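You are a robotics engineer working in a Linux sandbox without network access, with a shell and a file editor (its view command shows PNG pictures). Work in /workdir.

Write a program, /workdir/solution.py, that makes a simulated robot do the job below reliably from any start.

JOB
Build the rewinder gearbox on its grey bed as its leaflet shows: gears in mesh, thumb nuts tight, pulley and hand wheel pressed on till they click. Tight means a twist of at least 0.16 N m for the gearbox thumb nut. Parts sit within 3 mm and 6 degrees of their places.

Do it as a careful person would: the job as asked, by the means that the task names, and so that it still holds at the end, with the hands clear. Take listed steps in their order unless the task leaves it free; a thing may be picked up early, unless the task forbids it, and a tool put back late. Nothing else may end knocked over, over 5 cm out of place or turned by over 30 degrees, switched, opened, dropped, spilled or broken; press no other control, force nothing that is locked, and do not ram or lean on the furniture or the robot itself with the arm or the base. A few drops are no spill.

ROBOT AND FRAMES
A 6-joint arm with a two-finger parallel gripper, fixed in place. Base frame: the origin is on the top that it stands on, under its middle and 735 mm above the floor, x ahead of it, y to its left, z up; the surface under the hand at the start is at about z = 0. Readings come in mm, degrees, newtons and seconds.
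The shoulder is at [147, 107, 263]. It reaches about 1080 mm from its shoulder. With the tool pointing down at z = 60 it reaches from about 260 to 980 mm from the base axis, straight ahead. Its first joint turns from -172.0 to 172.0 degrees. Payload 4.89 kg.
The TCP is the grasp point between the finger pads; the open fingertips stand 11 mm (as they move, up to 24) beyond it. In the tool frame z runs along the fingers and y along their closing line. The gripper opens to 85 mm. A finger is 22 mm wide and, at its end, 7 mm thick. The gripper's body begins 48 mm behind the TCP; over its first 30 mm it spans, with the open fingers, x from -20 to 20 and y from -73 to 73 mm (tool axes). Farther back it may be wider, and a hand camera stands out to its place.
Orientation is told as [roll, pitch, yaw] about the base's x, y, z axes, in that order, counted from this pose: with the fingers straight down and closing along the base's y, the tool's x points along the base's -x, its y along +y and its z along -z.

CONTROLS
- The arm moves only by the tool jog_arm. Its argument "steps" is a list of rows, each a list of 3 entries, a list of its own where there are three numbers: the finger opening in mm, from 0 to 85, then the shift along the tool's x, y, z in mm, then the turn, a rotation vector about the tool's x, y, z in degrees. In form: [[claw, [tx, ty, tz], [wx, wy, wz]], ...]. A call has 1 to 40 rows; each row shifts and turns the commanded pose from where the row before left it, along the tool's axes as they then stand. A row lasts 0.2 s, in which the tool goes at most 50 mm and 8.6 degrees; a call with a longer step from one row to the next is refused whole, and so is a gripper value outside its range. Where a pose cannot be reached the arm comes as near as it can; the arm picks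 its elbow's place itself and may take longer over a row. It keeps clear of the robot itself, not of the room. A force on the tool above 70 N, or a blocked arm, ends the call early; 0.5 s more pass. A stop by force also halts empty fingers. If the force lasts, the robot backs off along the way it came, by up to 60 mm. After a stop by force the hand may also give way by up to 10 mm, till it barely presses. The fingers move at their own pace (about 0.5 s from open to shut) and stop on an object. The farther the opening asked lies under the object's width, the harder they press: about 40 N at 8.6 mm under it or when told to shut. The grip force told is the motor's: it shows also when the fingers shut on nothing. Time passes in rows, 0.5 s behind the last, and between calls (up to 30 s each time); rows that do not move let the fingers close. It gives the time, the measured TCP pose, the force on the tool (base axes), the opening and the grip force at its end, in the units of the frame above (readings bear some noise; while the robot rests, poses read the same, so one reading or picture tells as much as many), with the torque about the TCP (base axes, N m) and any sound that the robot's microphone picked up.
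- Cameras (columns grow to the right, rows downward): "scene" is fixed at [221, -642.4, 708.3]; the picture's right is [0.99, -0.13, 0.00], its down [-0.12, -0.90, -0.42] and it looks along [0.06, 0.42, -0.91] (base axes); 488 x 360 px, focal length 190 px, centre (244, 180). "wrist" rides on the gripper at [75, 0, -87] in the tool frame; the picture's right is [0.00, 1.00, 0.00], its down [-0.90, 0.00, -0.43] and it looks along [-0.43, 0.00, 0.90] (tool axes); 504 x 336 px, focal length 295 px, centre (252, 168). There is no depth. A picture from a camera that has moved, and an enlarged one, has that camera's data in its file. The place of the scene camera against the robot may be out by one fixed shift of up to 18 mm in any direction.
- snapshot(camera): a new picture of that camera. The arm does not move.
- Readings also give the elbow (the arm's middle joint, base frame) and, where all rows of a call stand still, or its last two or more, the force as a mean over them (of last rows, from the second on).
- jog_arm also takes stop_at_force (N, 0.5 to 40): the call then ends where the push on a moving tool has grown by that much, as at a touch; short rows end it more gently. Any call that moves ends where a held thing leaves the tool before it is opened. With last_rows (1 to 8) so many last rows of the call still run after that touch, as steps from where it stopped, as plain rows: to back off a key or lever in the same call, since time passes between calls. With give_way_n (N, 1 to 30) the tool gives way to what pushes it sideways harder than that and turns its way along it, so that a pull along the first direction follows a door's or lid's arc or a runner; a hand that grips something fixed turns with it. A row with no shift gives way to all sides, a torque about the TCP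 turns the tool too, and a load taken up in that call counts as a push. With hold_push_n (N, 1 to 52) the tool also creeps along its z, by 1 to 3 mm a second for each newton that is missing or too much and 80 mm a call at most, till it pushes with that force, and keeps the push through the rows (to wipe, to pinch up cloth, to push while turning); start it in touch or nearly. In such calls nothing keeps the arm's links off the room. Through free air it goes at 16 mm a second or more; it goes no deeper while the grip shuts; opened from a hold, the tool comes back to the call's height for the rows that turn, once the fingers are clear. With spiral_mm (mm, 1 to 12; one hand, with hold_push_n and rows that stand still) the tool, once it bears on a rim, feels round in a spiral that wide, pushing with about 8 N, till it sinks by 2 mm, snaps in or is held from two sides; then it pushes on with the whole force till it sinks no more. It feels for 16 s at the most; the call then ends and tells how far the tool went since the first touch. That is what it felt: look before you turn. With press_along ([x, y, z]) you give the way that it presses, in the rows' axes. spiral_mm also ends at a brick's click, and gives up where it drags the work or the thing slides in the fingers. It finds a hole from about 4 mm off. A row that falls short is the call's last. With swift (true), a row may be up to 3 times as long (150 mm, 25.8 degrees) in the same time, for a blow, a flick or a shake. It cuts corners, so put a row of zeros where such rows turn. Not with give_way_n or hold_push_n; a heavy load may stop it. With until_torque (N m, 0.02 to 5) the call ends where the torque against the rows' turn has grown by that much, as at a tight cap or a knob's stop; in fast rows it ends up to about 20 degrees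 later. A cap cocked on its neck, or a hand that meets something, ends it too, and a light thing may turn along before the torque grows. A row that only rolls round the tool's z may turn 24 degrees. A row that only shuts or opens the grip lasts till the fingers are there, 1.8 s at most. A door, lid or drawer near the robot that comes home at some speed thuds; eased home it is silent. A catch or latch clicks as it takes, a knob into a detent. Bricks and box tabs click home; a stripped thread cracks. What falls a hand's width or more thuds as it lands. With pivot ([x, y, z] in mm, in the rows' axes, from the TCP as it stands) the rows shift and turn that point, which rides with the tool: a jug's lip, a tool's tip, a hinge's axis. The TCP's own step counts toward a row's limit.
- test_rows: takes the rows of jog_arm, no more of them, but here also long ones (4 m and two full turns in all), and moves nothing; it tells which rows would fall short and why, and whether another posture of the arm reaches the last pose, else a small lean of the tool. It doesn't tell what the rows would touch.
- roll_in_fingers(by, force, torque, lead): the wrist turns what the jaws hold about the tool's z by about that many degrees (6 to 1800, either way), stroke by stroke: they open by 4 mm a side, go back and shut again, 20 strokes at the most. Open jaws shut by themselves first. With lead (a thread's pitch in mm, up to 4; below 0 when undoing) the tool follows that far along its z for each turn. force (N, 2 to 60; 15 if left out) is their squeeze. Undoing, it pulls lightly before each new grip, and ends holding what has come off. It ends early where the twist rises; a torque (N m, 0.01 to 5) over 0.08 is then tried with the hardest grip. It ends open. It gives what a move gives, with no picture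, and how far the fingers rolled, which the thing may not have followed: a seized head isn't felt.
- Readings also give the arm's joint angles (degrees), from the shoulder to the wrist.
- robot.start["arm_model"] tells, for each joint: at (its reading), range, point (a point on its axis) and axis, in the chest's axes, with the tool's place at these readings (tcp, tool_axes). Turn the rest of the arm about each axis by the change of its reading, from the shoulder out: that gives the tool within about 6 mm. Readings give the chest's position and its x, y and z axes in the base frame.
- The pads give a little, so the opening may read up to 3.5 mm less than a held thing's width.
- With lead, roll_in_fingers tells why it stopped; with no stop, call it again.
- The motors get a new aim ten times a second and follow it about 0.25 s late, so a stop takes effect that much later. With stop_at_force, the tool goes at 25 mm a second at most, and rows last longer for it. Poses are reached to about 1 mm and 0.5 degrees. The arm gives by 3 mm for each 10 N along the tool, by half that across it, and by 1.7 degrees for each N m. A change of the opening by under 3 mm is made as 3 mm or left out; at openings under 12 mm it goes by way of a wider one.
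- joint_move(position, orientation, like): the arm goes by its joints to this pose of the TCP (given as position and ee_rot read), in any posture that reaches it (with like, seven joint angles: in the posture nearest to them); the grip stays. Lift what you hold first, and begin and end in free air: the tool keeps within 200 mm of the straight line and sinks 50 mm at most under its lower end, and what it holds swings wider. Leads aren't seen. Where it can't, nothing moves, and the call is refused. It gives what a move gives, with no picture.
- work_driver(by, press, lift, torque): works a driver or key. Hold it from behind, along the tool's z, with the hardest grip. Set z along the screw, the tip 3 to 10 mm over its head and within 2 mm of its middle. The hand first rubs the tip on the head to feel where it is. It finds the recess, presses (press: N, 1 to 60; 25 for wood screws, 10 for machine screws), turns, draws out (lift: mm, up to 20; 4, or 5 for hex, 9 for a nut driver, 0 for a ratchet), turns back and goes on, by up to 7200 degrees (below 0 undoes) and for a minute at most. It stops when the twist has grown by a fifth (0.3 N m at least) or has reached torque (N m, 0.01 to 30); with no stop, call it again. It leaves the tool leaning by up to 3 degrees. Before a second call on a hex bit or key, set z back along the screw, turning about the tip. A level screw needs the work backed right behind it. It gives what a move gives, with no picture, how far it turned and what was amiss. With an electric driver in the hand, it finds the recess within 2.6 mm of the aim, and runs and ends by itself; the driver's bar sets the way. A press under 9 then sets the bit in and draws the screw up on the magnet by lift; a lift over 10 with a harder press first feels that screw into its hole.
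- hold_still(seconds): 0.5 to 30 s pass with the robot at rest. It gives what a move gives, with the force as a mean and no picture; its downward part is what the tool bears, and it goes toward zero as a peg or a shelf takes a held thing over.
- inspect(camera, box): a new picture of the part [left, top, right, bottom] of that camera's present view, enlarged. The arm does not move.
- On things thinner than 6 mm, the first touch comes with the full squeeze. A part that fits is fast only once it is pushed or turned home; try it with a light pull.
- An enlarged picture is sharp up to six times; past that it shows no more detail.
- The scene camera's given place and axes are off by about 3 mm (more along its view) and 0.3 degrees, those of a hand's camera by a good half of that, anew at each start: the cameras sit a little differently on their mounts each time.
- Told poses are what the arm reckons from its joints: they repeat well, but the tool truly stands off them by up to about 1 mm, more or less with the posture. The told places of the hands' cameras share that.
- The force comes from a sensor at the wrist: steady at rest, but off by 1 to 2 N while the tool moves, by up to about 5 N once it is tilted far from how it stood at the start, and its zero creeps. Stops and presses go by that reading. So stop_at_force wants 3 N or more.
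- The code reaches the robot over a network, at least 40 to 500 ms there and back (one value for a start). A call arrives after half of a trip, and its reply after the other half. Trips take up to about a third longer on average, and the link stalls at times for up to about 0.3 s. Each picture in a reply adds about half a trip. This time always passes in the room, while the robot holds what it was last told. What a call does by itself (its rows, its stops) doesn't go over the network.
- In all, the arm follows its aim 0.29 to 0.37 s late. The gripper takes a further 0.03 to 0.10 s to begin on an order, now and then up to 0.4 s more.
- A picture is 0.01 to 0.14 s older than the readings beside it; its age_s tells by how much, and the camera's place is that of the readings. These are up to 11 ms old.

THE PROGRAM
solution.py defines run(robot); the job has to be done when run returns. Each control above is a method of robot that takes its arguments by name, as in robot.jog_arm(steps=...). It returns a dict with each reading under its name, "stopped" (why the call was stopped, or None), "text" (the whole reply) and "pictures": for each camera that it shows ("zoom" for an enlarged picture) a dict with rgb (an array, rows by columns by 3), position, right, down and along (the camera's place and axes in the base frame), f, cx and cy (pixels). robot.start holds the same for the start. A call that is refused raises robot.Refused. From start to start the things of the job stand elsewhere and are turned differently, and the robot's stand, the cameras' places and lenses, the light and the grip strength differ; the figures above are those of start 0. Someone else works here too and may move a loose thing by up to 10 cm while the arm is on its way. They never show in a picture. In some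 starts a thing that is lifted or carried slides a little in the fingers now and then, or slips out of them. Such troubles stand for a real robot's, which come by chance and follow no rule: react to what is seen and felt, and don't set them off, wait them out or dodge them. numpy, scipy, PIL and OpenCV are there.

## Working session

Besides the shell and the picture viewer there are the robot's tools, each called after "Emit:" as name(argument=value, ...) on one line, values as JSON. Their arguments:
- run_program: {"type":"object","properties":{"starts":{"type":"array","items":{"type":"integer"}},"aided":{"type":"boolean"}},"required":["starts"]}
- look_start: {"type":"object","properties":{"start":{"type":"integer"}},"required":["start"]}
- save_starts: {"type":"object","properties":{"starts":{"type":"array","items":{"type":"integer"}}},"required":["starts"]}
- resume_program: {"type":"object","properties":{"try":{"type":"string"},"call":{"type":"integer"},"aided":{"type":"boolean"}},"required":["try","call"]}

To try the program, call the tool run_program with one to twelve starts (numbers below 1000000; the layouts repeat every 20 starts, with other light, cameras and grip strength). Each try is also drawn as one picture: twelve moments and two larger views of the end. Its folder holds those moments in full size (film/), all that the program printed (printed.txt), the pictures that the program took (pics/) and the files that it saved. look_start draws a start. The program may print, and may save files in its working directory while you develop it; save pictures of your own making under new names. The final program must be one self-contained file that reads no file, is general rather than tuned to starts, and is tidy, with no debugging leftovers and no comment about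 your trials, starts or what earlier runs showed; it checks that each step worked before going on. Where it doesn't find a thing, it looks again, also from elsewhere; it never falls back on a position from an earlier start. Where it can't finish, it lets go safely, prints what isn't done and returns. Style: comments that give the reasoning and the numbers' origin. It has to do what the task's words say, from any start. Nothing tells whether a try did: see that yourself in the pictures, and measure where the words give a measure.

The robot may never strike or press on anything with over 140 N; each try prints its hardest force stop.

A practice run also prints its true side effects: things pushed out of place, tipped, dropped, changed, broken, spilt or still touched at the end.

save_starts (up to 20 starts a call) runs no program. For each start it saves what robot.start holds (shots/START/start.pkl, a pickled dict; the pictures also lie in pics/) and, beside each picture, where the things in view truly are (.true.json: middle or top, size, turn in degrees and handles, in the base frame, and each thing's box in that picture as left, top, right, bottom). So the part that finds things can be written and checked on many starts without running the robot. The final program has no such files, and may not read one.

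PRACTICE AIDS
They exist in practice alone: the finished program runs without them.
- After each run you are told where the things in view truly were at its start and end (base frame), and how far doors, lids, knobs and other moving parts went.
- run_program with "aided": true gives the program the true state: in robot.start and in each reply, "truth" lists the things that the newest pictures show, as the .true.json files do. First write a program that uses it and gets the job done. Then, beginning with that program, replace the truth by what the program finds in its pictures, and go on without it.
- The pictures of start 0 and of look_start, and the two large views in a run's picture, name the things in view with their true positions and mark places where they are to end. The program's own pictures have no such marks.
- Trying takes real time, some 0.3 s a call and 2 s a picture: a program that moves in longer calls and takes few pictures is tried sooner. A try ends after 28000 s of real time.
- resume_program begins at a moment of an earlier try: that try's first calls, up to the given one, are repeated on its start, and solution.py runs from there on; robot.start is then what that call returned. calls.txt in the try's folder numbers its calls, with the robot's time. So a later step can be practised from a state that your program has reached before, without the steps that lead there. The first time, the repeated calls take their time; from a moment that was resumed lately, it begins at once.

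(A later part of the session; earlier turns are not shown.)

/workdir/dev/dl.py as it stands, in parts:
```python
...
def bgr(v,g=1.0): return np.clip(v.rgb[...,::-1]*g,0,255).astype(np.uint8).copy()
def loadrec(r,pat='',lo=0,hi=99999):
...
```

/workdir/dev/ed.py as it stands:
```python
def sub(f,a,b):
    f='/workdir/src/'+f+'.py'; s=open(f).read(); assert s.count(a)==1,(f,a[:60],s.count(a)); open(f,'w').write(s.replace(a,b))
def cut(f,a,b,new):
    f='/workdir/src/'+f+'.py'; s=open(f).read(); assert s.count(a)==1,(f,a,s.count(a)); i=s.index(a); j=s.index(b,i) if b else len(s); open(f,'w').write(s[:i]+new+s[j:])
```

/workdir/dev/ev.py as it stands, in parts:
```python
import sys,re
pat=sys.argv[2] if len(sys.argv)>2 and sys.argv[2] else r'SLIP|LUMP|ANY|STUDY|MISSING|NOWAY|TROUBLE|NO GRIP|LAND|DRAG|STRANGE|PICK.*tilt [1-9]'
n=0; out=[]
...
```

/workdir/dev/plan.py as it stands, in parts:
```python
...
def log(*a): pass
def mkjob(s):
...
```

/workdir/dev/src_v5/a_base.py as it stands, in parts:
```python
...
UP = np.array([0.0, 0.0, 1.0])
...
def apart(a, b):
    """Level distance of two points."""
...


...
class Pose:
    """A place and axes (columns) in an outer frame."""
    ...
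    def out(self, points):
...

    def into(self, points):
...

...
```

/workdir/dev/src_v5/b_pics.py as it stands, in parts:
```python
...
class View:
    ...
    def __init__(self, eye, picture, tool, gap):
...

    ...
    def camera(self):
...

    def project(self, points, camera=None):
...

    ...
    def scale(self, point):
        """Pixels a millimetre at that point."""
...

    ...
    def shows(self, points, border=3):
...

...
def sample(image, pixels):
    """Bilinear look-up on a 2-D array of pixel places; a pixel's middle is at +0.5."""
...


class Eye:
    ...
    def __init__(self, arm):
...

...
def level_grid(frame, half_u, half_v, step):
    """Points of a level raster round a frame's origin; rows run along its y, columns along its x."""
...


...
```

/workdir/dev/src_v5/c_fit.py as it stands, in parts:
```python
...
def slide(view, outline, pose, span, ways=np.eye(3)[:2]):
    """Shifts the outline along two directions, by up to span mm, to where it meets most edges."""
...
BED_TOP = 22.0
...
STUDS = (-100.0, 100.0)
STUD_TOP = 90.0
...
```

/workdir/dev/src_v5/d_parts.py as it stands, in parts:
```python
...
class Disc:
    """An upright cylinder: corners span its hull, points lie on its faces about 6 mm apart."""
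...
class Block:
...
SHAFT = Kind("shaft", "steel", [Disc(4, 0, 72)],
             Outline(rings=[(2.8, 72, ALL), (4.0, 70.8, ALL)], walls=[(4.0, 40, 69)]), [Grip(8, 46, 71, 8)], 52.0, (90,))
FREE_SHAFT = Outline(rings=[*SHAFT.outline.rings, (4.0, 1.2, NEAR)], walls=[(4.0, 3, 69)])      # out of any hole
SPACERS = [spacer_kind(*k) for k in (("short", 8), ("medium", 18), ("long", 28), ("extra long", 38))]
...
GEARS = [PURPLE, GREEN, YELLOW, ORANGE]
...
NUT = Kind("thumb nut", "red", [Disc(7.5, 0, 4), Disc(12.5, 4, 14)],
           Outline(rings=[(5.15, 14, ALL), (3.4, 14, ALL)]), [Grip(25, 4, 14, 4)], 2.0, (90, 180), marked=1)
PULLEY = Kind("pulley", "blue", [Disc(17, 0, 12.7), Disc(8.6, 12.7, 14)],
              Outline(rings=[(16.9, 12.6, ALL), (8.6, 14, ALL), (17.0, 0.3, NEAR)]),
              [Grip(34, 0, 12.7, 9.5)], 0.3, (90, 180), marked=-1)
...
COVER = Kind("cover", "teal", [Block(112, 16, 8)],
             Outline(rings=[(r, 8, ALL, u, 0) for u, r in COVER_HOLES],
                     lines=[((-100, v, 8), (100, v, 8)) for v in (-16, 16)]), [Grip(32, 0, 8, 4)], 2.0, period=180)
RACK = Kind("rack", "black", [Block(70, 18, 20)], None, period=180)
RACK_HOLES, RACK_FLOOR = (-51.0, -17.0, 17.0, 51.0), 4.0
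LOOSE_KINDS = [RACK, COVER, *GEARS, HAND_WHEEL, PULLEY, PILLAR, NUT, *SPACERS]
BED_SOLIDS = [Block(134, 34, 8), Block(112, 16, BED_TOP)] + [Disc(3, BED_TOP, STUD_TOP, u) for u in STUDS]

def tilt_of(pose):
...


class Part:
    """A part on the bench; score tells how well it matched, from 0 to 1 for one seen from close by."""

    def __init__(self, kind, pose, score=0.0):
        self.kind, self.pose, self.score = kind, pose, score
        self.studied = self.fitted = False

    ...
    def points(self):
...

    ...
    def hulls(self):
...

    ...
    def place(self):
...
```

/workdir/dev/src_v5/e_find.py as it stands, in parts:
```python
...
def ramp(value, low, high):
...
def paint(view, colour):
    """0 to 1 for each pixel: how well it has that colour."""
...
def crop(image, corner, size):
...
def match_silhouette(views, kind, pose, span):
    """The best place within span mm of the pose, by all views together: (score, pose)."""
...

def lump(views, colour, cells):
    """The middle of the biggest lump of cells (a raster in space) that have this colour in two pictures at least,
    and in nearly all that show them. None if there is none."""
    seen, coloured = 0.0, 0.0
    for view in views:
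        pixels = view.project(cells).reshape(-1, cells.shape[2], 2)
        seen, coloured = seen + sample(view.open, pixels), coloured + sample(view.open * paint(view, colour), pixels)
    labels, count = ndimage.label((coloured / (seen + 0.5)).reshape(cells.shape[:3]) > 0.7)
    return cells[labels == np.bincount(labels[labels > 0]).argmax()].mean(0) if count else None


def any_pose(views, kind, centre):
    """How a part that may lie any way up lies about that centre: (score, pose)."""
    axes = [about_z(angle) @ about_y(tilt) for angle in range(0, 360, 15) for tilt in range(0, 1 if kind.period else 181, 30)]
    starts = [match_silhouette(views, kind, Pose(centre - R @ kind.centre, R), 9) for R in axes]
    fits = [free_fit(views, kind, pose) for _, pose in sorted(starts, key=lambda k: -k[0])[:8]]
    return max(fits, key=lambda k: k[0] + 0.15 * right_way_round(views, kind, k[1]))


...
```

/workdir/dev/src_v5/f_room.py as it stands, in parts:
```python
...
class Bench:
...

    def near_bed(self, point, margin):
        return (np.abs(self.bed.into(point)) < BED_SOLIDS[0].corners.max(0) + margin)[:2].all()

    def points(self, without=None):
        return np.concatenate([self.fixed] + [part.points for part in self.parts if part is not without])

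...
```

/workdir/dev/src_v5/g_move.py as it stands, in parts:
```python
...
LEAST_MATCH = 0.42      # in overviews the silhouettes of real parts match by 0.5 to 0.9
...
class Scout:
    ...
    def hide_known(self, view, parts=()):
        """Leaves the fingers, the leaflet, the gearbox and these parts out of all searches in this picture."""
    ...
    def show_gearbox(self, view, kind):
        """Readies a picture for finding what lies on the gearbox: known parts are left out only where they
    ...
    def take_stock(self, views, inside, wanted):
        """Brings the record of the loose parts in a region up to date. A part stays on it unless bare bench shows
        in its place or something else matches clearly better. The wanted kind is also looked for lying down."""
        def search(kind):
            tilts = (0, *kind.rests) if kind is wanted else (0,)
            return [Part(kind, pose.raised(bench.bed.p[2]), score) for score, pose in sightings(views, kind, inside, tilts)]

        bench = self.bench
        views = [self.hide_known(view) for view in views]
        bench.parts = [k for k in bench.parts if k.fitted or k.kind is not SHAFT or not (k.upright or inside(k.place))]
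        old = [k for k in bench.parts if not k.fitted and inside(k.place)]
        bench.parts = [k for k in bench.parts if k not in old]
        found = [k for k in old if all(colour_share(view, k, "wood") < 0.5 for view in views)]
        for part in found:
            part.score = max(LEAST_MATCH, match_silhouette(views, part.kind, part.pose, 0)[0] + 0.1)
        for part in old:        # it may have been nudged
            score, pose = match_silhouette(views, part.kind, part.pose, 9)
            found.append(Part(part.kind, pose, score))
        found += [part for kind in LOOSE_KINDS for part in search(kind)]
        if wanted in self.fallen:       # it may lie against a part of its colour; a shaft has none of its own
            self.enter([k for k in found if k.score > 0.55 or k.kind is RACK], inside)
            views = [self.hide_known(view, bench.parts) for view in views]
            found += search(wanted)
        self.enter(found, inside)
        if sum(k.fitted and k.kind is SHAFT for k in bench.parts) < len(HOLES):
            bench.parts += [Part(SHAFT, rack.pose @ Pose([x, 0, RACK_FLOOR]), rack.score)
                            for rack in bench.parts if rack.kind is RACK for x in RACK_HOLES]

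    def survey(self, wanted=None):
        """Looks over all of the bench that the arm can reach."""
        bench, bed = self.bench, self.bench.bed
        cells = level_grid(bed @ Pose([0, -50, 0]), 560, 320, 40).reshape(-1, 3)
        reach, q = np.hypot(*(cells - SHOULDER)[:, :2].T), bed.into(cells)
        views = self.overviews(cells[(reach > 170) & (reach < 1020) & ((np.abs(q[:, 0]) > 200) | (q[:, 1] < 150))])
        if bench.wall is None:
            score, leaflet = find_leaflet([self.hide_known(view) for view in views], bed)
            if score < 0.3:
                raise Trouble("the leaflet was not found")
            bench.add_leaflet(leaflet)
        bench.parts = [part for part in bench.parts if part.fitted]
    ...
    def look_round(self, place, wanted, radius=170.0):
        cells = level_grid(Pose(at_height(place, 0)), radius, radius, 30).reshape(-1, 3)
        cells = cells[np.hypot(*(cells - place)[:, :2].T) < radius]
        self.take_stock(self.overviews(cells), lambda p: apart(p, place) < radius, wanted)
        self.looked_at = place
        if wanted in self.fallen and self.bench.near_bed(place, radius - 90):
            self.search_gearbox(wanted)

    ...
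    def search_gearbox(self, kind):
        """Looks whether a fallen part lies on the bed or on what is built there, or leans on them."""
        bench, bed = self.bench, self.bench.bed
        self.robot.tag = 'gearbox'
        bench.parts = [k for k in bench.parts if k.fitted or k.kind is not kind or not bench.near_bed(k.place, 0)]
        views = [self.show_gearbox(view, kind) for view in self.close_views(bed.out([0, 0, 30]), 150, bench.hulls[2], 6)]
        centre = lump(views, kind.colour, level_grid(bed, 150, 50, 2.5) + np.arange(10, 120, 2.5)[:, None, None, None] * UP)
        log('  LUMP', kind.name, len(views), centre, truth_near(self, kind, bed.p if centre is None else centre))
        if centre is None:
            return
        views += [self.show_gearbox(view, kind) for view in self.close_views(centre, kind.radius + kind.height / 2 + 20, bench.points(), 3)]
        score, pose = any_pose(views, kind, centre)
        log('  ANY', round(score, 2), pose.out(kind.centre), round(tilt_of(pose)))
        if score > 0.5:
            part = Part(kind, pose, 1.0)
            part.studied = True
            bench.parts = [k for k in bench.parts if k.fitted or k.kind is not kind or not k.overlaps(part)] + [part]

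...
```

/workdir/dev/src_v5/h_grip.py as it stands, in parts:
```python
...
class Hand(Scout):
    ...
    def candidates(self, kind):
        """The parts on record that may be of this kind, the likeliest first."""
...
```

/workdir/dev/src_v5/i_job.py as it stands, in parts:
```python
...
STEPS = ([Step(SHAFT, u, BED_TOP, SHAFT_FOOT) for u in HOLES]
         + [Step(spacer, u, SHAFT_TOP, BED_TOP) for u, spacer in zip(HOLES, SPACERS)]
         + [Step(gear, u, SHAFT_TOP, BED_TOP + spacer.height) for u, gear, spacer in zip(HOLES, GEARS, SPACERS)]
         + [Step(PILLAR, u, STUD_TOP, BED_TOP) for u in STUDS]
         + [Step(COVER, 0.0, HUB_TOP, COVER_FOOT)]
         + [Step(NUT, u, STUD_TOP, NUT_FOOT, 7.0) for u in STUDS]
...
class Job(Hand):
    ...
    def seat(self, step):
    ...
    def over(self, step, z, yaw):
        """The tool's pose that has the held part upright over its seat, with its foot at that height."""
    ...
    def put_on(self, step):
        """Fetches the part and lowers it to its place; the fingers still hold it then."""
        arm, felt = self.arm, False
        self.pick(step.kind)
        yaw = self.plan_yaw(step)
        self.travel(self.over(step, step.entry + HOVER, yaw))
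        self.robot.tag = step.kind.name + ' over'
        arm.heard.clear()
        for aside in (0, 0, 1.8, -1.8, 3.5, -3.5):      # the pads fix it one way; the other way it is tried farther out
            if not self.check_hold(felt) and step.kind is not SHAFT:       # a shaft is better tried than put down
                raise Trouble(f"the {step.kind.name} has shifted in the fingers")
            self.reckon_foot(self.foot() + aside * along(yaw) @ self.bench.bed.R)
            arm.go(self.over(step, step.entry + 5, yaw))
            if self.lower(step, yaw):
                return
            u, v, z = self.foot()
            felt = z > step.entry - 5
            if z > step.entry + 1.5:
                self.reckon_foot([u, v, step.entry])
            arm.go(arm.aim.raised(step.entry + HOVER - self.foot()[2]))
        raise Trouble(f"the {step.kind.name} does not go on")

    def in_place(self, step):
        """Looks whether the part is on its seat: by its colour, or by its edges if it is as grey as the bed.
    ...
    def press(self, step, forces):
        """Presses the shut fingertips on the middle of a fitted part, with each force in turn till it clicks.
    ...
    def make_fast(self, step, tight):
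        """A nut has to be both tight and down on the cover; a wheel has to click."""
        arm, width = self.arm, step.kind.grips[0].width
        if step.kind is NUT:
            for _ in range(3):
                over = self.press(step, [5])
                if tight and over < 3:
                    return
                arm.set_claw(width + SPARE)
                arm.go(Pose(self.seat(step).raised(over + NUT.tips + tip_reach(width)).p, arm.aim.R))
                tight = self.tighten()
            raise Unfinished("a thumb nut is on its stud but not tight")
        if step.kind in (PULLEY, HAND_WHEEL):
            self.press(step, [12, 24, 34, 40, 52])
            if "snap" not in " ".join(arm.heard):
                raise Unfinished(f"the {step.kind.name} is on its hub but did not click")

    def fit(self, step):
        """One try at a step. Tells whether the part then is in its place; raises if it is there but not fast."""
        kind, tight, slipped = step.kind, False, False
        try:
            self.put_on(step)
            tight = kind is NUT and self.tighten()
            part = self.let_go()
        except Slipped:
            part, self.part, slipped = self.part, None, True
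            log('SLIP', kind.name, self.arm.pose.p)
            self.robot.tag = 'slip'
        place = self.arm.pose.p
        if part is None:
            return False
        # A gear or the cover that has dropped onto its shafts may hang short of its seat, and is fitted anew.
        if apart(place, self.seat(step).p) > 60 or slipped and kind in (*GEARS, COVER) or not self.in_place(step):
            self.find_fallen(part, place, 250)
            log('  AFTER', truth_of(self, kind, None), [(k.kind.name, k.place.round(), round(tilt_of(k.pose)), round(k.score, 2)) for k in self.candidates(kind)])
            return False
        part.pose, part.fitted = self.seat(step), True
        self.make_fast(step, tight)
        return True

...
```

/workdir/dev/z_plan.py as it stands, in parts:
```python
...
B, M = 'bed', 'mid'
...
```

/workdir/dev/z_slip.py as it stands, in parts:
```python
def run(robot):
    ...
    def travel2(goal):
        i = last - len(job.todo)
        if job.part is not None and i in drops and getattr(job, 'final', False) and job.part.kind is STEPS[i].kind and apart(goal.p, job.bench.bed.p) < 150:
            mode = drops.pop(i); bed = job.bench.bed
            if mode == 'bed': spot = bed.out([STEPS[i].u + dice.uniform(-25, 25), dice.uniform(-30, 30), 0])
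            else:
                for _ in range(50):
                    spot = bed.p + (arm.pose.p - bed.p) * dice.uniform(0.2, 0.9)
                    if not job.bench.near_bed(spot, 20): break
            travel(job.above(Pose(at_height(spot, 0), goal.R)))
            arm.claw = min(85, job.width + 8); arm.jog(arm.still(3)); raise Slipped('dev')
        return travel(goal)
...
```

```bash
cd /workdir && for s in 12 7 10 14; do python dev/ev.py 032_start$s 'SLIP|LUMP|ANY|STUDY|MISSING|NOWAY|TROUBLE|NO GRIP|DRAG' 0 19 100; done
```

```text
== 032_start12 19
230 MISSING
322 SLIP purple gear [530 -318 170]
355 LUMP purple gear 6 None []
365 STUDY purple gear 3 [0.25 0.78] [400 -385 21] free 0.81 [400 -385 21] 109 [410 -373 17 109]
397 STUDY purple gear 3 [0.8 0.31] [300 -477 13] free 0.8 [300 -477 13] 0 [300 -476 31 0]
439 SLIP green gear [560 -329 141]
473 LUMP green gear 6 None []
483 STUDY green gear 3 [0.8 0.29 0.43] [669 -307 6] free 0.81 [669 -307 7] 3 [668 -307 10 0]
518 LUMP green gear 6 None []
559 SLIP yellow gear [551 -365 141]
596 LUMP yellow gear 6 None []
606 STUDY yellow gear 3 [0.51 0.29 0.61] [574 -552 11] free 0.8 [575 -552 7] 170 [574 -551 16 14]
638 STUDY yellow gear 3 [0.45 0.43 0.73] [576 -669 11] free 0.78 [575 -670 11] 175 [575 -669 10 180]
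671 STUDY yellow gear 3 [0.76 0.16 0.39] [528 -670 6] free 0.77 [528 -670 6] 4 [528 -670 10 0]
732 SLIP orange gear [570 -386 144]
768 LUMP orange gear 6 None []
828 LUMP orange gear 6 None []
890 LUMP orange gear 6 None []
950 LUMP orange gear 6 None []
== 032_start7 18
288 SLIP purple gear [470 -333 170]
324 LUMP purple gear 6 None []
384 LUMP purple gear 6 None []
410 STUDY purple gear 3 [0.32 0.75] [138 -433 23] free 0.81 [137 -432 22] 110 [133 -447 17 109]
452 STUDY purple gear 3 [0.8 0.37] [140 -446 15] free 0.8 [139 -446 14] 0 [140 -446 31 0]
494 SLIP green gear [518 -382 142]
527 LUMP green gear 6 None []
537 STUDY green gear 3 [0.53 0.28 0.59] [408 -469 13] free 0.79 [409 -469 9] 171 [408 -469 15 14]
569 STUDY green gear 3 [0.42 0.36 0.76] [326 -333 13] free 0.8 [326 -333 13] 177 [326 -333 10 180]
601 STUDY green gear 3 [0.79 0.14 0.37] [325 -347 7] free 0.8 [325 -347 6] 3 [325 -348 10 0]
645 SLIP yellow gear [521 -409 142]
681 LUMP yellow gear 6 None []
691 STUDY yellow gear 3 [0.61 0.26 0.53] [407 -463 7] free 0.8 [407 -463 11] 14 [406 -462 14 11]
716 STUDY yellow gear 3 [0.76 0.11 0.35] [396 -417 7] free 0.76 [396 -417 7] 5 [396 -417 10 0]
776 SLIP orange gear [568 -407 146]
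812 LUMP orange gear 6 None []
822 STUDY orange gear 3 [0.19 0.44 0.67] [631 -414 21] free 0.72 [630 -414 23] 125 [632 -410 16 141]
854 STUDY orange gear 3 [0.63 0.31 0.32] [655 -554 7] free 0.64 [655 -554 7] 3 [655 -553 16 0]
== 032_start10 17
221 MISSING
426 SLIP pillar [596 -182 160]
467 LUMP pillar 6 None []
478 STUDY pillar 3 [0.16 0.81] [487 -133 9] free 0.86 [487 -133 9] 90 [487 -133 9 90]
504 STUDY pillar 3 [0.77 0.27] [467 -177 24] free 0.77 [467 -178 24] 1 [467 -177 25 180]
539 STUDY pillar 3 [0.77 0.29] [576 -289 24] free 0.77 [576 -289 25] 0 [576 -289 25 0]
556 SLIP pillar [738 -290 160]
580 SLIP cover [666 -215 132]
613 LUMP cover 6 [738 -287 44] []
624 ANY 0.07 [735 -281 44] 29
634 STUDY cover 3 [0.8] [688 -165 4] free 0.83 [686 -164 6] 2 [687 -165 4 180]
648 NOWAY
648 TROUBLE NoWay'there is no free spot to put the cover on'
708 LUMP cover 6 [738 -287 43] []
718 ANY 0.07 [718 -271 58] 21
729 STUDY cover 3 [0.81] [688 -166 4] free 0.83 [688 -165 6] 1 [688 -165 4 180]
760 STUDY cover 3 [0.83] [452 -304 4] free 0.85 [452 -304 4] 2 []
== 032_start14 21
178 SLIP short spacer [705 -222 116]
214 LUMP short spacer 6 [729 -365 15] []
224 ANY 0.24 [724 -366 12] 129
234 STUDY short spacer 3 [0.86 0.52] [705 -222 5] free 0.87 [705 -222 5] 3 [705 -222 4 0]
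558 SLIP cover [718 -492 110]
594 LUMP cover 6 None []
604 STUDY cover 3 [0.83] [716 -490 5] free 0.84 [716 -490 5] 0 [717 -491 4 0]
623 SLIP cover [594 -273 133]
656 LUMP cover 6 None []
667 STUDY cover 3 [0.84] [529 -358 5] free 0.85 [529 -359 5] 1 [529 -359 4 0]
712 SLIP thumb nut [554 -180 135]
756 LUMP thumb nut 6 [668 -309 91] []
766 ANY 0.13 [662 -317 85] 142
777 STUDY thumb nut 3 [0.8 0.44 0.44] [557 -320 9] free 0.75 [558 -320 9] 5 [558 -320 7 0]
821 STUDY thumb nut 3 [0.81 0.44 0.43] [500 -79 9] free 0.75 [500 -79 8] 3 [499 -79 7 0]
873 SLIP pulley [602 -252 134]
917 LUMP pulley 6 [610 -251 77] [602 -252 86 0]
927 ANY 0.82 [602 -252 87] 179
960 STUDY pulley 3 [0.74 0.39 0.93] [479 -304 9] free 0.88 [479 -304 8] 179 [479 -304 7 180]
```

```bash
cd /workdir && cat > dev/gb.py <<'E'
import sys,time; sys.path.insert(0,'/workdir/dev')
from plan import *
def setup(run,s,nfit,lo,hi):
    j=mkjob(s); d=loadrec(run,'gearbox',lo,hi); j.eye=d['eye']; B=j.bench; B.bed=d['bed']
    B.hulls[:2]=[B.bed.out(k.corners) for k in BED_SOLIDS[:2]]
    for st in STEPS[:nfit]:
        c=j.candidates(st.kind)[0]; c.fitted=True; c.pose=B.bed@Pose([st.u,0,st.seat])
    return j,d['views']
CASES=[('032_start11',11,2,335,370,SHAFT,[654,-256,44]),('032_start4',4,4,205,230,SPACERS[0],[511,-325,10]),('032_start3',3,1,255,281,SHAFT,[463,-227,6]),('032_start14',14,17,890,918,PULLEY,[602,-252,86]),
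       ('032_start14',14,15,730,757,NUT,None),('032_start10',10,14,590,614,COVER,None),('032_start6',6,5,370,394,SPACERS[1],None)]
if __name__=='__main__':
    ims=[]
    for run,s,n,lo,hi,kind,p in CASES[:2]:
        j,V=setup(run,s,n,lo,hi); row=[]
        for v in V[:9]:
            j.show_gearbox(v,kind); x,y=v.project(np.array(p,float)); r=int(55*v.scale(p)); cs=((int(x)-r,int(y)-r),(2*r,2*r))
            m=np.dstack([paint(v,kind.colour)*v.open*255]*2+[np.maximum(paint(v,kind.colour)*255,(1-v.open)*120)]).astype(np.uint8)
            row.append(np.vstack([cv2.resize(crop(k,*cs),(135,135)) for k in (bgr(v,1.25),m)]))
        ims.append(np.hstack(row+[row[0]*0]*(9-len(row))))
    cv2.imwrite('view/a.png',np.vstack(ims))
E
python dev/gb.py
```

```text
(no output)
```

View /workdir/view/a.png

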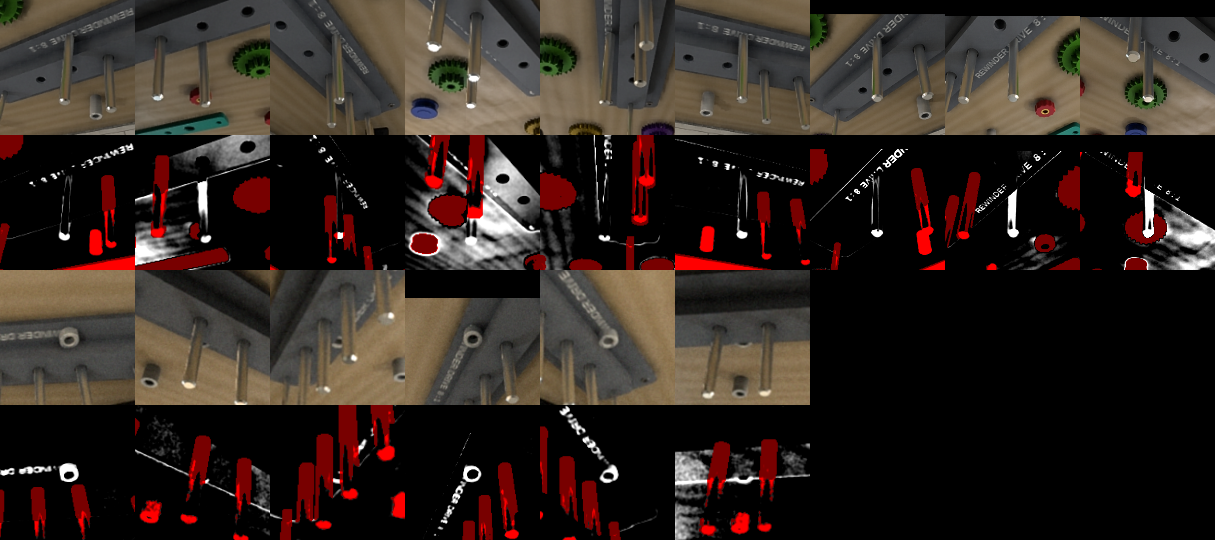

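```bash
cd /workdir && cat src/c_fit.py | sed -n 1,110p; python - <<'E'
import sys; sys.path.insert(0,'dev')
from plan import *
ims=[]
for run,s,lo,hi,p in (('032_start2',2,180,200,[406,-211,0]),('032_start11',11,93,112,[567,-106,0]),('032_start3',3,513,530,[493,-182,0])):
    j=mkjob(s); d=loadrec(run,'slip',lo,hi); j.eye=d['eye']; V=[j.hide_known(v) for v in d['views']]; p=np.array(p,float)
    print(run,len(V),round(match_silhouette(V,SHAFT,Pose(p),4)[0],2),[round(float(slide(v,SHAFT.outline,Pose(p),3)[1]),2) for v in V],[round(float(slide(v,FREE_SHAFT,Pose(p),3)[1]),2) for v in V]); row=[]
    for v in V[:5]:
        x,y=v.project(p+36*UP); r=int(55*v.scale(p)); cs=((int(x)-r,int(y)-r),(2*r,2*r))
        row+=[cv2.resize(crop(k,*cs),(120,120)) for k in (bgr(v,1.25),np.dstack([np.clip(paint(v,'steel'),0,1)*255]*3).astype(np.uint8))]
    ims.append(np.hstack(row+[row[0]*0]*(10-len(row))))
cv2.imwrite('view/a.png',np.vstack(ims))
E
```

```text
# ---------------------------------------------------------------- fitting edges

ALL, NEAR, FAR = 0, 1, -1       # which half of a ring can be seen, as from the camera


class Outline:
    """The edges of a thing in its own frame: rings about its z (radius, height, half, and
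    optionally x, y), round walls (radius, from, to) and straight lines (start, end)."""

    def __init__(self, rings=(), walls=(), lines=()):
        self.rings, self.walls, self.lines = rings, walls, lines

    def edges(self, pose, view):
        """Points on the edges that the view shows, with their directions."""
        eye = pose.into(view.camera.p)
        points, ways = [], []
        for radius, z, half, *middle in self.rings:
            a = np.linspace(0, 2 * math.pi, int(np.clip(8 * radius, 32, 90)), endpoint=False)
            out = np.stack([np.cos(a), np.sin(a), 0 * a], 1)
            ring = radius * out + [*(middle or (0, 0)), z]
            facing = (out * unit(eye - ring)).sum(1)
            seen = np.ones(len(a), bool) if half == ALL else facing > 0.04 if half == NEAR else facing < -0.02
            points.append(ring[seen])
            ways.append(np.cross(UP, out)[seen])
        lines = [(np.array(a, float), np.array(b, float)) for a, b in self.lines]
        for radius, low, high in self.walls:
            off = math.hypot(eye[0], eye[1])
            if off > 2 * radius:
                for side in (-1, 1):
                    rim = radius * along(heading(eye) + side * math.degrees(math.acos(radius / off)))
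                    lines.append((rim + UP * low, rim + UP * high))
        for a, b in lines:
            count = int(np.clip(np.linalg.norm(b - a) / 1.5, 3, 40))
            points.append(np.linspace(a, b, count))
            ways.append(np.tile(unit(b - a), (count, 1)))
        points, ways = pose.out(np.concatenate(points)), np.concatenate(ways) @ pose.R.T
        seen = view.shows(points)
        points, ways = points[seen], ways[seen]
        pixels = view.project(points)
        run = unit(view.project(points + 0.01 * ways) - pixels + 1e-12)
        return points, pixels, run[:, ::-1] * [1, -1]


def edge_score(view, pixels, normals, blur):
    """0 to 1 for each point: how clearly an edge runs there in the expected direction."""
    s = view.edge_strength(pixels, normals, blur) - 1.5 * view.edge_strength(pixels, normals[..., ::-1] * [1, -1], blur)
    s = np.maximum(s, 0)
    return s / (s + 3)


def slide(view, outline, pose, span, ways=np.eye(3)[:2]):
    """Shifts the outline along two directions, by up to span mm, to where it meets most edges."""
    score = 0.0
    for last in (False, True):
        points, pixels, normals = outline.edges(pose, view)
        if len(points) < 12:
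            return pose, 0.0
        scale = view.scale(points.mean(0))
        step = 0.8 / scale if last else max(span / 18, 1.0 / scale)
        ticks = np.arange(-math.ceil(span / step), math.ceil(span / step) + 1) * step
        shifts = np.stack(np.meshgrid(ticks, ticks), -1).reshape(-1, 2)
        rate = np.stack([view.project(points + way) - pixels for way in ways])
        blur = 1.0 if last else min(3.0, max(1.0, round(0.6 * step * scale)))
        scores = edge_score(view, pixels + np.tensordot(shifts, rate, 1), normals, blur).mean(1)
        pose, score, span = pose.shifted(shifts[scores.argmax()] @ ways), scores.max(), 1.5 * step
    return pose, score


def refine(views, outline, pose, freedom, reaches=(4, 3, 2, 2)):
    """Least-squares fit of the outline to the nearest edges, within reaches (pixels).
    freedom lists (shift, turn) pairs in the base frame, each as large as is thought likely.
    Returns the pose and the share of the outline that lies on an edge."""
    shifts, turns = (np.array([k[i] for k in freedom], float) for i in (0, 1))
    start, amount, share = pose, np.zeros(len(freedom)), 0.0
    for reach in reaches:
        rates, offsets, weights = [], [], []
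        for view in views:
            points, pixels, normals = outline.edges(pose, view)
            if len(points) < 6:
                continue
            ticks = np.arange(-reach - 0.25, reach + 0.3, 0.25)
            s = view.edge_strength(pixels[:, None] + normals[:, None] * ticks[:, None], normals[:, None], 1.0)
            crest = (s[:, 1:-1] >= s[:, :-2]) & (s[:, 1:-1] > s[:, 2:])
            merit = np.where(crest, s[:, 1:-1] * np.exp(-(ticks[1:-1] / reach) ** 2), 0)
            strength = merit.max(1)
            offsets.append(ticks[1:-1][merit.argmax(1)])
            weights.append(np.where(strength > 2.2, strength / (strength + 4), 0))
            moved = [points + 0.01 * (shift + np.cross(np.radians(spin), points - pose.p)) for shift, spin in zip(shifts, turns)]
            rates.append(np.stack([((view.project(m) - pixels) * normals).sum(1) / 0.01 for m in moved], 1))
        if not rates:
            return start, 0.0
        rate, offset, weight = np.concatenate(rates), np.concatenate(offsets), np.concatenate(weights)
        change = np.zeros(len(freedom))
        for tolerance in (reach, reach / 2, 0.7, 0.7):
            # Neighbouring points share their errors, so each counts as 2 px uncertain.
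            w = weight / (1 + ((offset - rate @ change) / tolerance) ** 2) / 2.0 ** 2
            change = np.linalg.solve(rate.T @ (rate * w[:, None]) + np.eye(len(amount)), rate.T @ (w * offset) - amount)
        amount += change
        pose = Pose(start.p + amount @ shifts, turn(amount @ turns) @ start.R)
        share = np.mean((weight > 0) & (np.abs(offset - rate @ change) < 1.2))
    return pose, share


NONE = np.zeros(3)
ON_BENCH = [([5, 0, 0], NONE), ([0, 5, 0], NONE)]
YAW_FREE = [(NONE, [0, 0, 3])]


032_start2 5 0.34 [0.37, 0.5, 0.42, 0.43, 0.39] [0.37, 0.45, 0.38, 0.42, 0.34]
032_start11 4 0.4 [0.42, 0.59, 0.42, 0.52] [0.4, 0.52, 0.31, 0.41]
032_start3 5 0.36 [0.56, 0.46, 0.43, 0.48, 0.38] [0.49, 0.35, 0.37, 0.39, 0.39]
```

View /workdir/view/a.png

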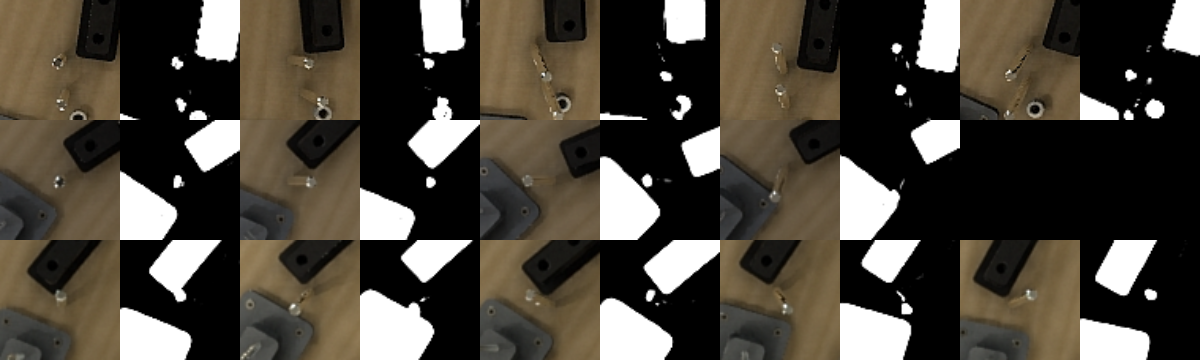

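```bash
cd /workdir && grep -n "BED_TOP *[,=].*=\|^BED_TOP\|STUD_TOP *=" src/*.py; python - <<'E'
import sys; sys.path.insert(0,'dev')
from ed import *
cut('e_find','def lump(','def any_pose(','''def lump(views, kind, cells, hides):
    """The middle of the biggest lump of cells (a raster in space, 2.5 mm apart) that have the kind's colour in three
    pictures at least, and in nearly all that show them. None if it is under a tenth of the part's size."""
    seen, coloured = 0.0, 0.0
    for view in views:
        pixels = view.project(cells).reshape(-1, cells.shape[2], 2)
        shown = sample(view.open, pixels) * ~hides(view, cells).reshape(pixels.shape[:2])
        seen, coloured = seen + shown, coloured + shown * sample(paint(view, kind.colour), pixels)
    labels = ndimage.label((coloured / (seen + 1.3)).reshape(cells.shape[:3]) > 0.62)[0]
    sizes = np.bincount(labels[labels > 0], minlength=1)
    return cells[labels == sizes.argmax()].mean(0) if sizes.max() * 2.5 ** 3 > 0.1 * kind.solids[0].volume else None


def standing_shafts(views, feet):
    """A standing shaft mirrors the bench, all but its top, which is a pale spot. Of a level raster
    of places for its foot, those that have such a spot over them, and then its edges: (score, pose)."""
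    tops, seen, spotted = feet + SHAFT.height * UP, 0.0, 0.0
    for view in views:
        blue, size = np.log(view.rgb[..., 2] + 4), 8 * view.f / (view.camera.p[2] - SHAFT.height)
        spot = ramp(cv2.GaussianBlur(blue, (0, 0), size / 4) - cv2.GaussianBlur(blue, (0, 0), size), 0.0, 0.25)
        shown = view.shows(tops, 6)
        seen, spotted = seen + shown, spotted + shown * sample(spot, view.project(tops))
    share = spotted / (seen + 0.7)
    for foot in feet[(share > 0.55) & (share == ndimage.maximum_filter(share, 7))]:
        edges = [slide(view, SHAFT.outline, Pose(foot), 2)[1] for view in views if view.shows(foot + SHAFT.height * UP, 6)]
        yield 1.5 * sum(edges) / (len(edges) + 0.5), Pose(foot)


''')
sub('d_parts','BED_SOLIDS = [Block(134, 34, 8), Block(112, 16, BED_TOP)] + [Disc(3, BED_TOP, STUD_TOP, u) for u in STUDS]',
 'PLATE, RIDGE = Block(134, 34, 6), Block(112, 16, BED_TOP)\nBED_SOLIDS = [PLATE, RIDGE] + [Disc(3, BED_TOP, STUD_TOP, u) for u in STUDS]')
cut('f_room','    def near_bed(','    def points(self, without','''    def over(self, solid, points, margin=0.0):
        """Whether the points are over that part of the bed, or within the margin of it."""
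        return (np.abs(self.bed.into(points)) < solid.corners.max(0) + margin)[..., :2].all(-1)

    def ground(self, points):
        """The points dropped onto the bench or the bed."""
        z = np.max([self.over(solid, points) * solid.corners[:, 2].max() for solid in (PLATE, RIDGE)], 0)
        return points * [1, 1, 0] + (self.bed.p[2] + z[..., None]) * UP

    def ridge_hides(self, view, points):
        sight, under = view.camera.p - points, BED_TOP - self.bed.into(points)[..., 2:]
        return (under[..., 0] > 0) & np.any([self.over(RIDGE, points + t * sight * under / sight[..., 2:]) for t in (0, 0.5, 1)], 0)

''')
sub('g_move','self.bench.near_bed(place, radius - 90)','self.bench.over(PLATE, place, radius - 90)')
sub('g_move','not bench.near_bed(k.place, 0)]','k.upright and kind is SHAFT or not bench.over(PLATE, k.place)]')
sub('g_move','''        centre = lump(views, kind.colour, level_grid(bed, 150, 50, 2.5) + np.arange(10, 120, 2.5)[:, None, None, None] * UP)
''','''        centre = lump(views, kind, level_grid(bed, 150, 50, 2.5) + np.arange(7, 120, 2.5)[:, None, None, None] * UP, bench.ridge_hides)
''')
sub('g_move','any_pose(views, kind, centre)','any_pose([view for view in views if not bench.ridge_hides(view, centre)], kind, centre)')
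sub('g_move','''            tilts = (0, *kind.rests) if kind is wanted else (0,)
''','''            tilts = kind.rests if kind is SHAFT else (0, *kind.rests) if kind is wanted else (0,)
''')
sub('g_move','''                            for rack in bench.parts if rack.kind is RACK for x in RACK_HOLES]
''','''                            for rack in bench.parts if rack.kind is RACK for x in RACK_HOLES]
            if SHAFT in self.fallen:
                self.find_standing(views, inside)

    def find_standing(self, views, inside):
        """A shaft that drops straight down may stay standing, on the bench or on the bed."""
        bench = self.bench
        known = cKDTree(np.concatenate([bench.points()[bench.points()[:, 2] > 50], bench.bed.out([[u, 0, 0] for u in STUDS])])[:, :2])
        for score, pose in standing_shafts(views, bench.ground(level_grid(bench.bed, 600, 420, 2))):
            if score > LEAST_MATCH and inside(pose.p) and known.query(pose.p[:2])[0] > 4:
                log('  STANDS', pose.p, round(score, 2))
                bench.parts.append(Part(SHAFT, pose, score))
''')
sub('g_move','''        bench.parts = [k for k in bench.parts if k.fitted or k.kind is not SHAFT or not (k.upright or inside(k.place))]
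''','''        bench.parts = [k for k in bench.parts if k.fitted or k.kind is not SHAFT or not (inside(k.place) or k.in_rack)]
''')
sub('g_move','''            bench.parts += [Part(SHAFT, rack.pose @ Pose([x, 0, RACK_FLOOR]), rack.score)
''','''            bench.parts += [Part(SHAFT, rack.pose @ Pose([x, 0, RACK_FLOOR]), rack.score, in_rack=True)
''')
sub('d_parts','''    def __init__(self, kind, pose, score=0.0):
        self.kind, self.pose, self.score = kind, pose, score
''','''    def __init__(self, kind, pose, score=0.0, in_rack=False):
        self.kind, self.pose, self.score, self.in_rack = kind, pose, score, in_rack
''')
sub('g_move','''        known = cKDTree(np.concatenate([bench.points()[bench.points()[:, 2] > 50], bench.bed.out([[u, 0, 0] for u in STUDS])])[:, :2])
''','''        known = cKDTree(bench.points()[bench.points()[:, 2] > 50, :2])
''')
# job
sub('i_job','''        arm.heard.clear()
        for aside''','''        for aside''')
sub('i_job','''        kind, tight, slipped = step.kind, False, False
''','''        kind, tight, slipped = step.kind, False, False
        self.arm.heard.clear()
''')
sub('i_job','''        # A gear or the cover that has dropped onto its shafts may hang short of its seat, and is fitted anew.
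        if apart(place, self.seat(step).p) > 60 or slipped and kind in (*GEARS, COVER) or not self.in_place(step):''',
'''        # A wide part that has dropped may cover its seat without being on it, and is fitted anew.
        if apart(place, self.seat(step).p) > 60 or slipped and kind.radius > 15 or not self.in_place(step):''')
sub('i_job','''            self.press(step, [12, 24, 34, 40, 52])
            if "snap" not in " ".join(arm.heard):
''','''            if self.press(step, [12, 24, 34, 40, 52]) > 3 or "snap" not in " ".join(arm.heard):
''')
E
sed -i 's/job.bench.near_bed(spot, 20)/job.bench.over(PLATE, spot, 20)/' dev/z_slip.py
cat > /tmp/t2.py <<'E'
import sys; sys.path.insert(0,'/workdir/dev')
from gb import *
import plan
for run,s,n,lo,hi,pl in (('032_start2',2,1,180,200,[406,-211,0]),('032_start11',11,0,93,112,[567,-106,0]),('032_start11',11,2,314,335,[657,-258,0]),('032_start3',3,3,513,530,[493,-182,0]),('032_start19',19,0,92,110,[400,181,0]),('032_start19',19,1,181,200,[572,212,0]),('032_start3',3,0,91,112,[554,-241,0])):
    j,_=setup(run,s,n,0,0); d=loadrec(run,'slip',lo,hi); j.eye=d['eye']; j.fallen={SHAFT}; t=time.time()
    j.take_stock(d['views'],lambda p: apart(p,pl)<250,SHAFT)
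    T={(tuple(t['centre']),t['tilt']) for v in d['views'] for t in v.truth if t['name']=='steel shaft' and t['centre'][2]!=40}
    print(run,[(k.place.round().tolist(),round(tilt_of(k.pose)),round(float(k.score),2)) for k in j.bench.parts if k.kind is SHAFT and not k.fitted and not k.in_rack],'T',T,round(time.time()-t),flush=True)
E
cat > /tmp/t3.py <<'E'
import sys; sys.path.insert(0,'/workdir/dev')
from gb import *
for run,s,n,lo,hi,kind,p in CASES:
    j,V=setup(run,s,n,lo,hi); B=j.bench; V=[j.show_gearbox(v,kind) for v in V[:6]]
    c=lump(V,kind,level_grid(B.bed,150,50,2.5)+np.arange(7,120,2.5)[:,None,None,None]*UP,B.ridge_hides); o=''
    if c is not None: sc,pose=any_pose([v for v in V if not B.ridge_hides(v,c)],kind,c); o=(round(float(sc),2),pose.out(kind.centre),round(tilt_of(pose)))
    print(run,kind.name,p,c,o,flush=True)
E
python /tmp/t2.py > /tmp/a.txt 2>&1 & python /tmp/t3.py; wait; sed 's/\.0//g' /tmp/a.txt
```

```text
src/c_fit.py:125:BED_TOP = 22.0
src/c_fit.py:128:STUD_TOP = 90.0
032_start11 shaft [654, -256, 44] None 
032_start4 short spacer [511, -325, 10] None 
032_start3 shaft [463, -227, 6] [ 463.75 -240.      8.42] (0.63, array([ 463.54, -227.65,    8.17]), 92)
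032_start14 pulley [602, -252, 86] [ 604.32 -251.17   82.86] (0.53, array([ 601.65, -252.25,   85.79]), 82)
032_start14 thumb nut None None 
032_start10 cover None [ 723.34 -226.11   11.17] (0.55, array([ 732.51, -221.05,    4.5 ]), 16)
032_start6 medium spacer None None 
Traceback (most recent call last):
  File "/tmp/t2.py", line 6, in <module>
    j.take_stock(d['views'],lambda p: apart(p,pl)<250,SHAFT)
    ~~~~~~~~~~~~^^^^^^^^^^^^^^^^^^^^^^^^^^^^^^^^^^^^^^^^^^^^
  File "src", line 1403, in take_stock
  File "src", line 1411, in find_standing
NameError: name 'log' is not defined
```

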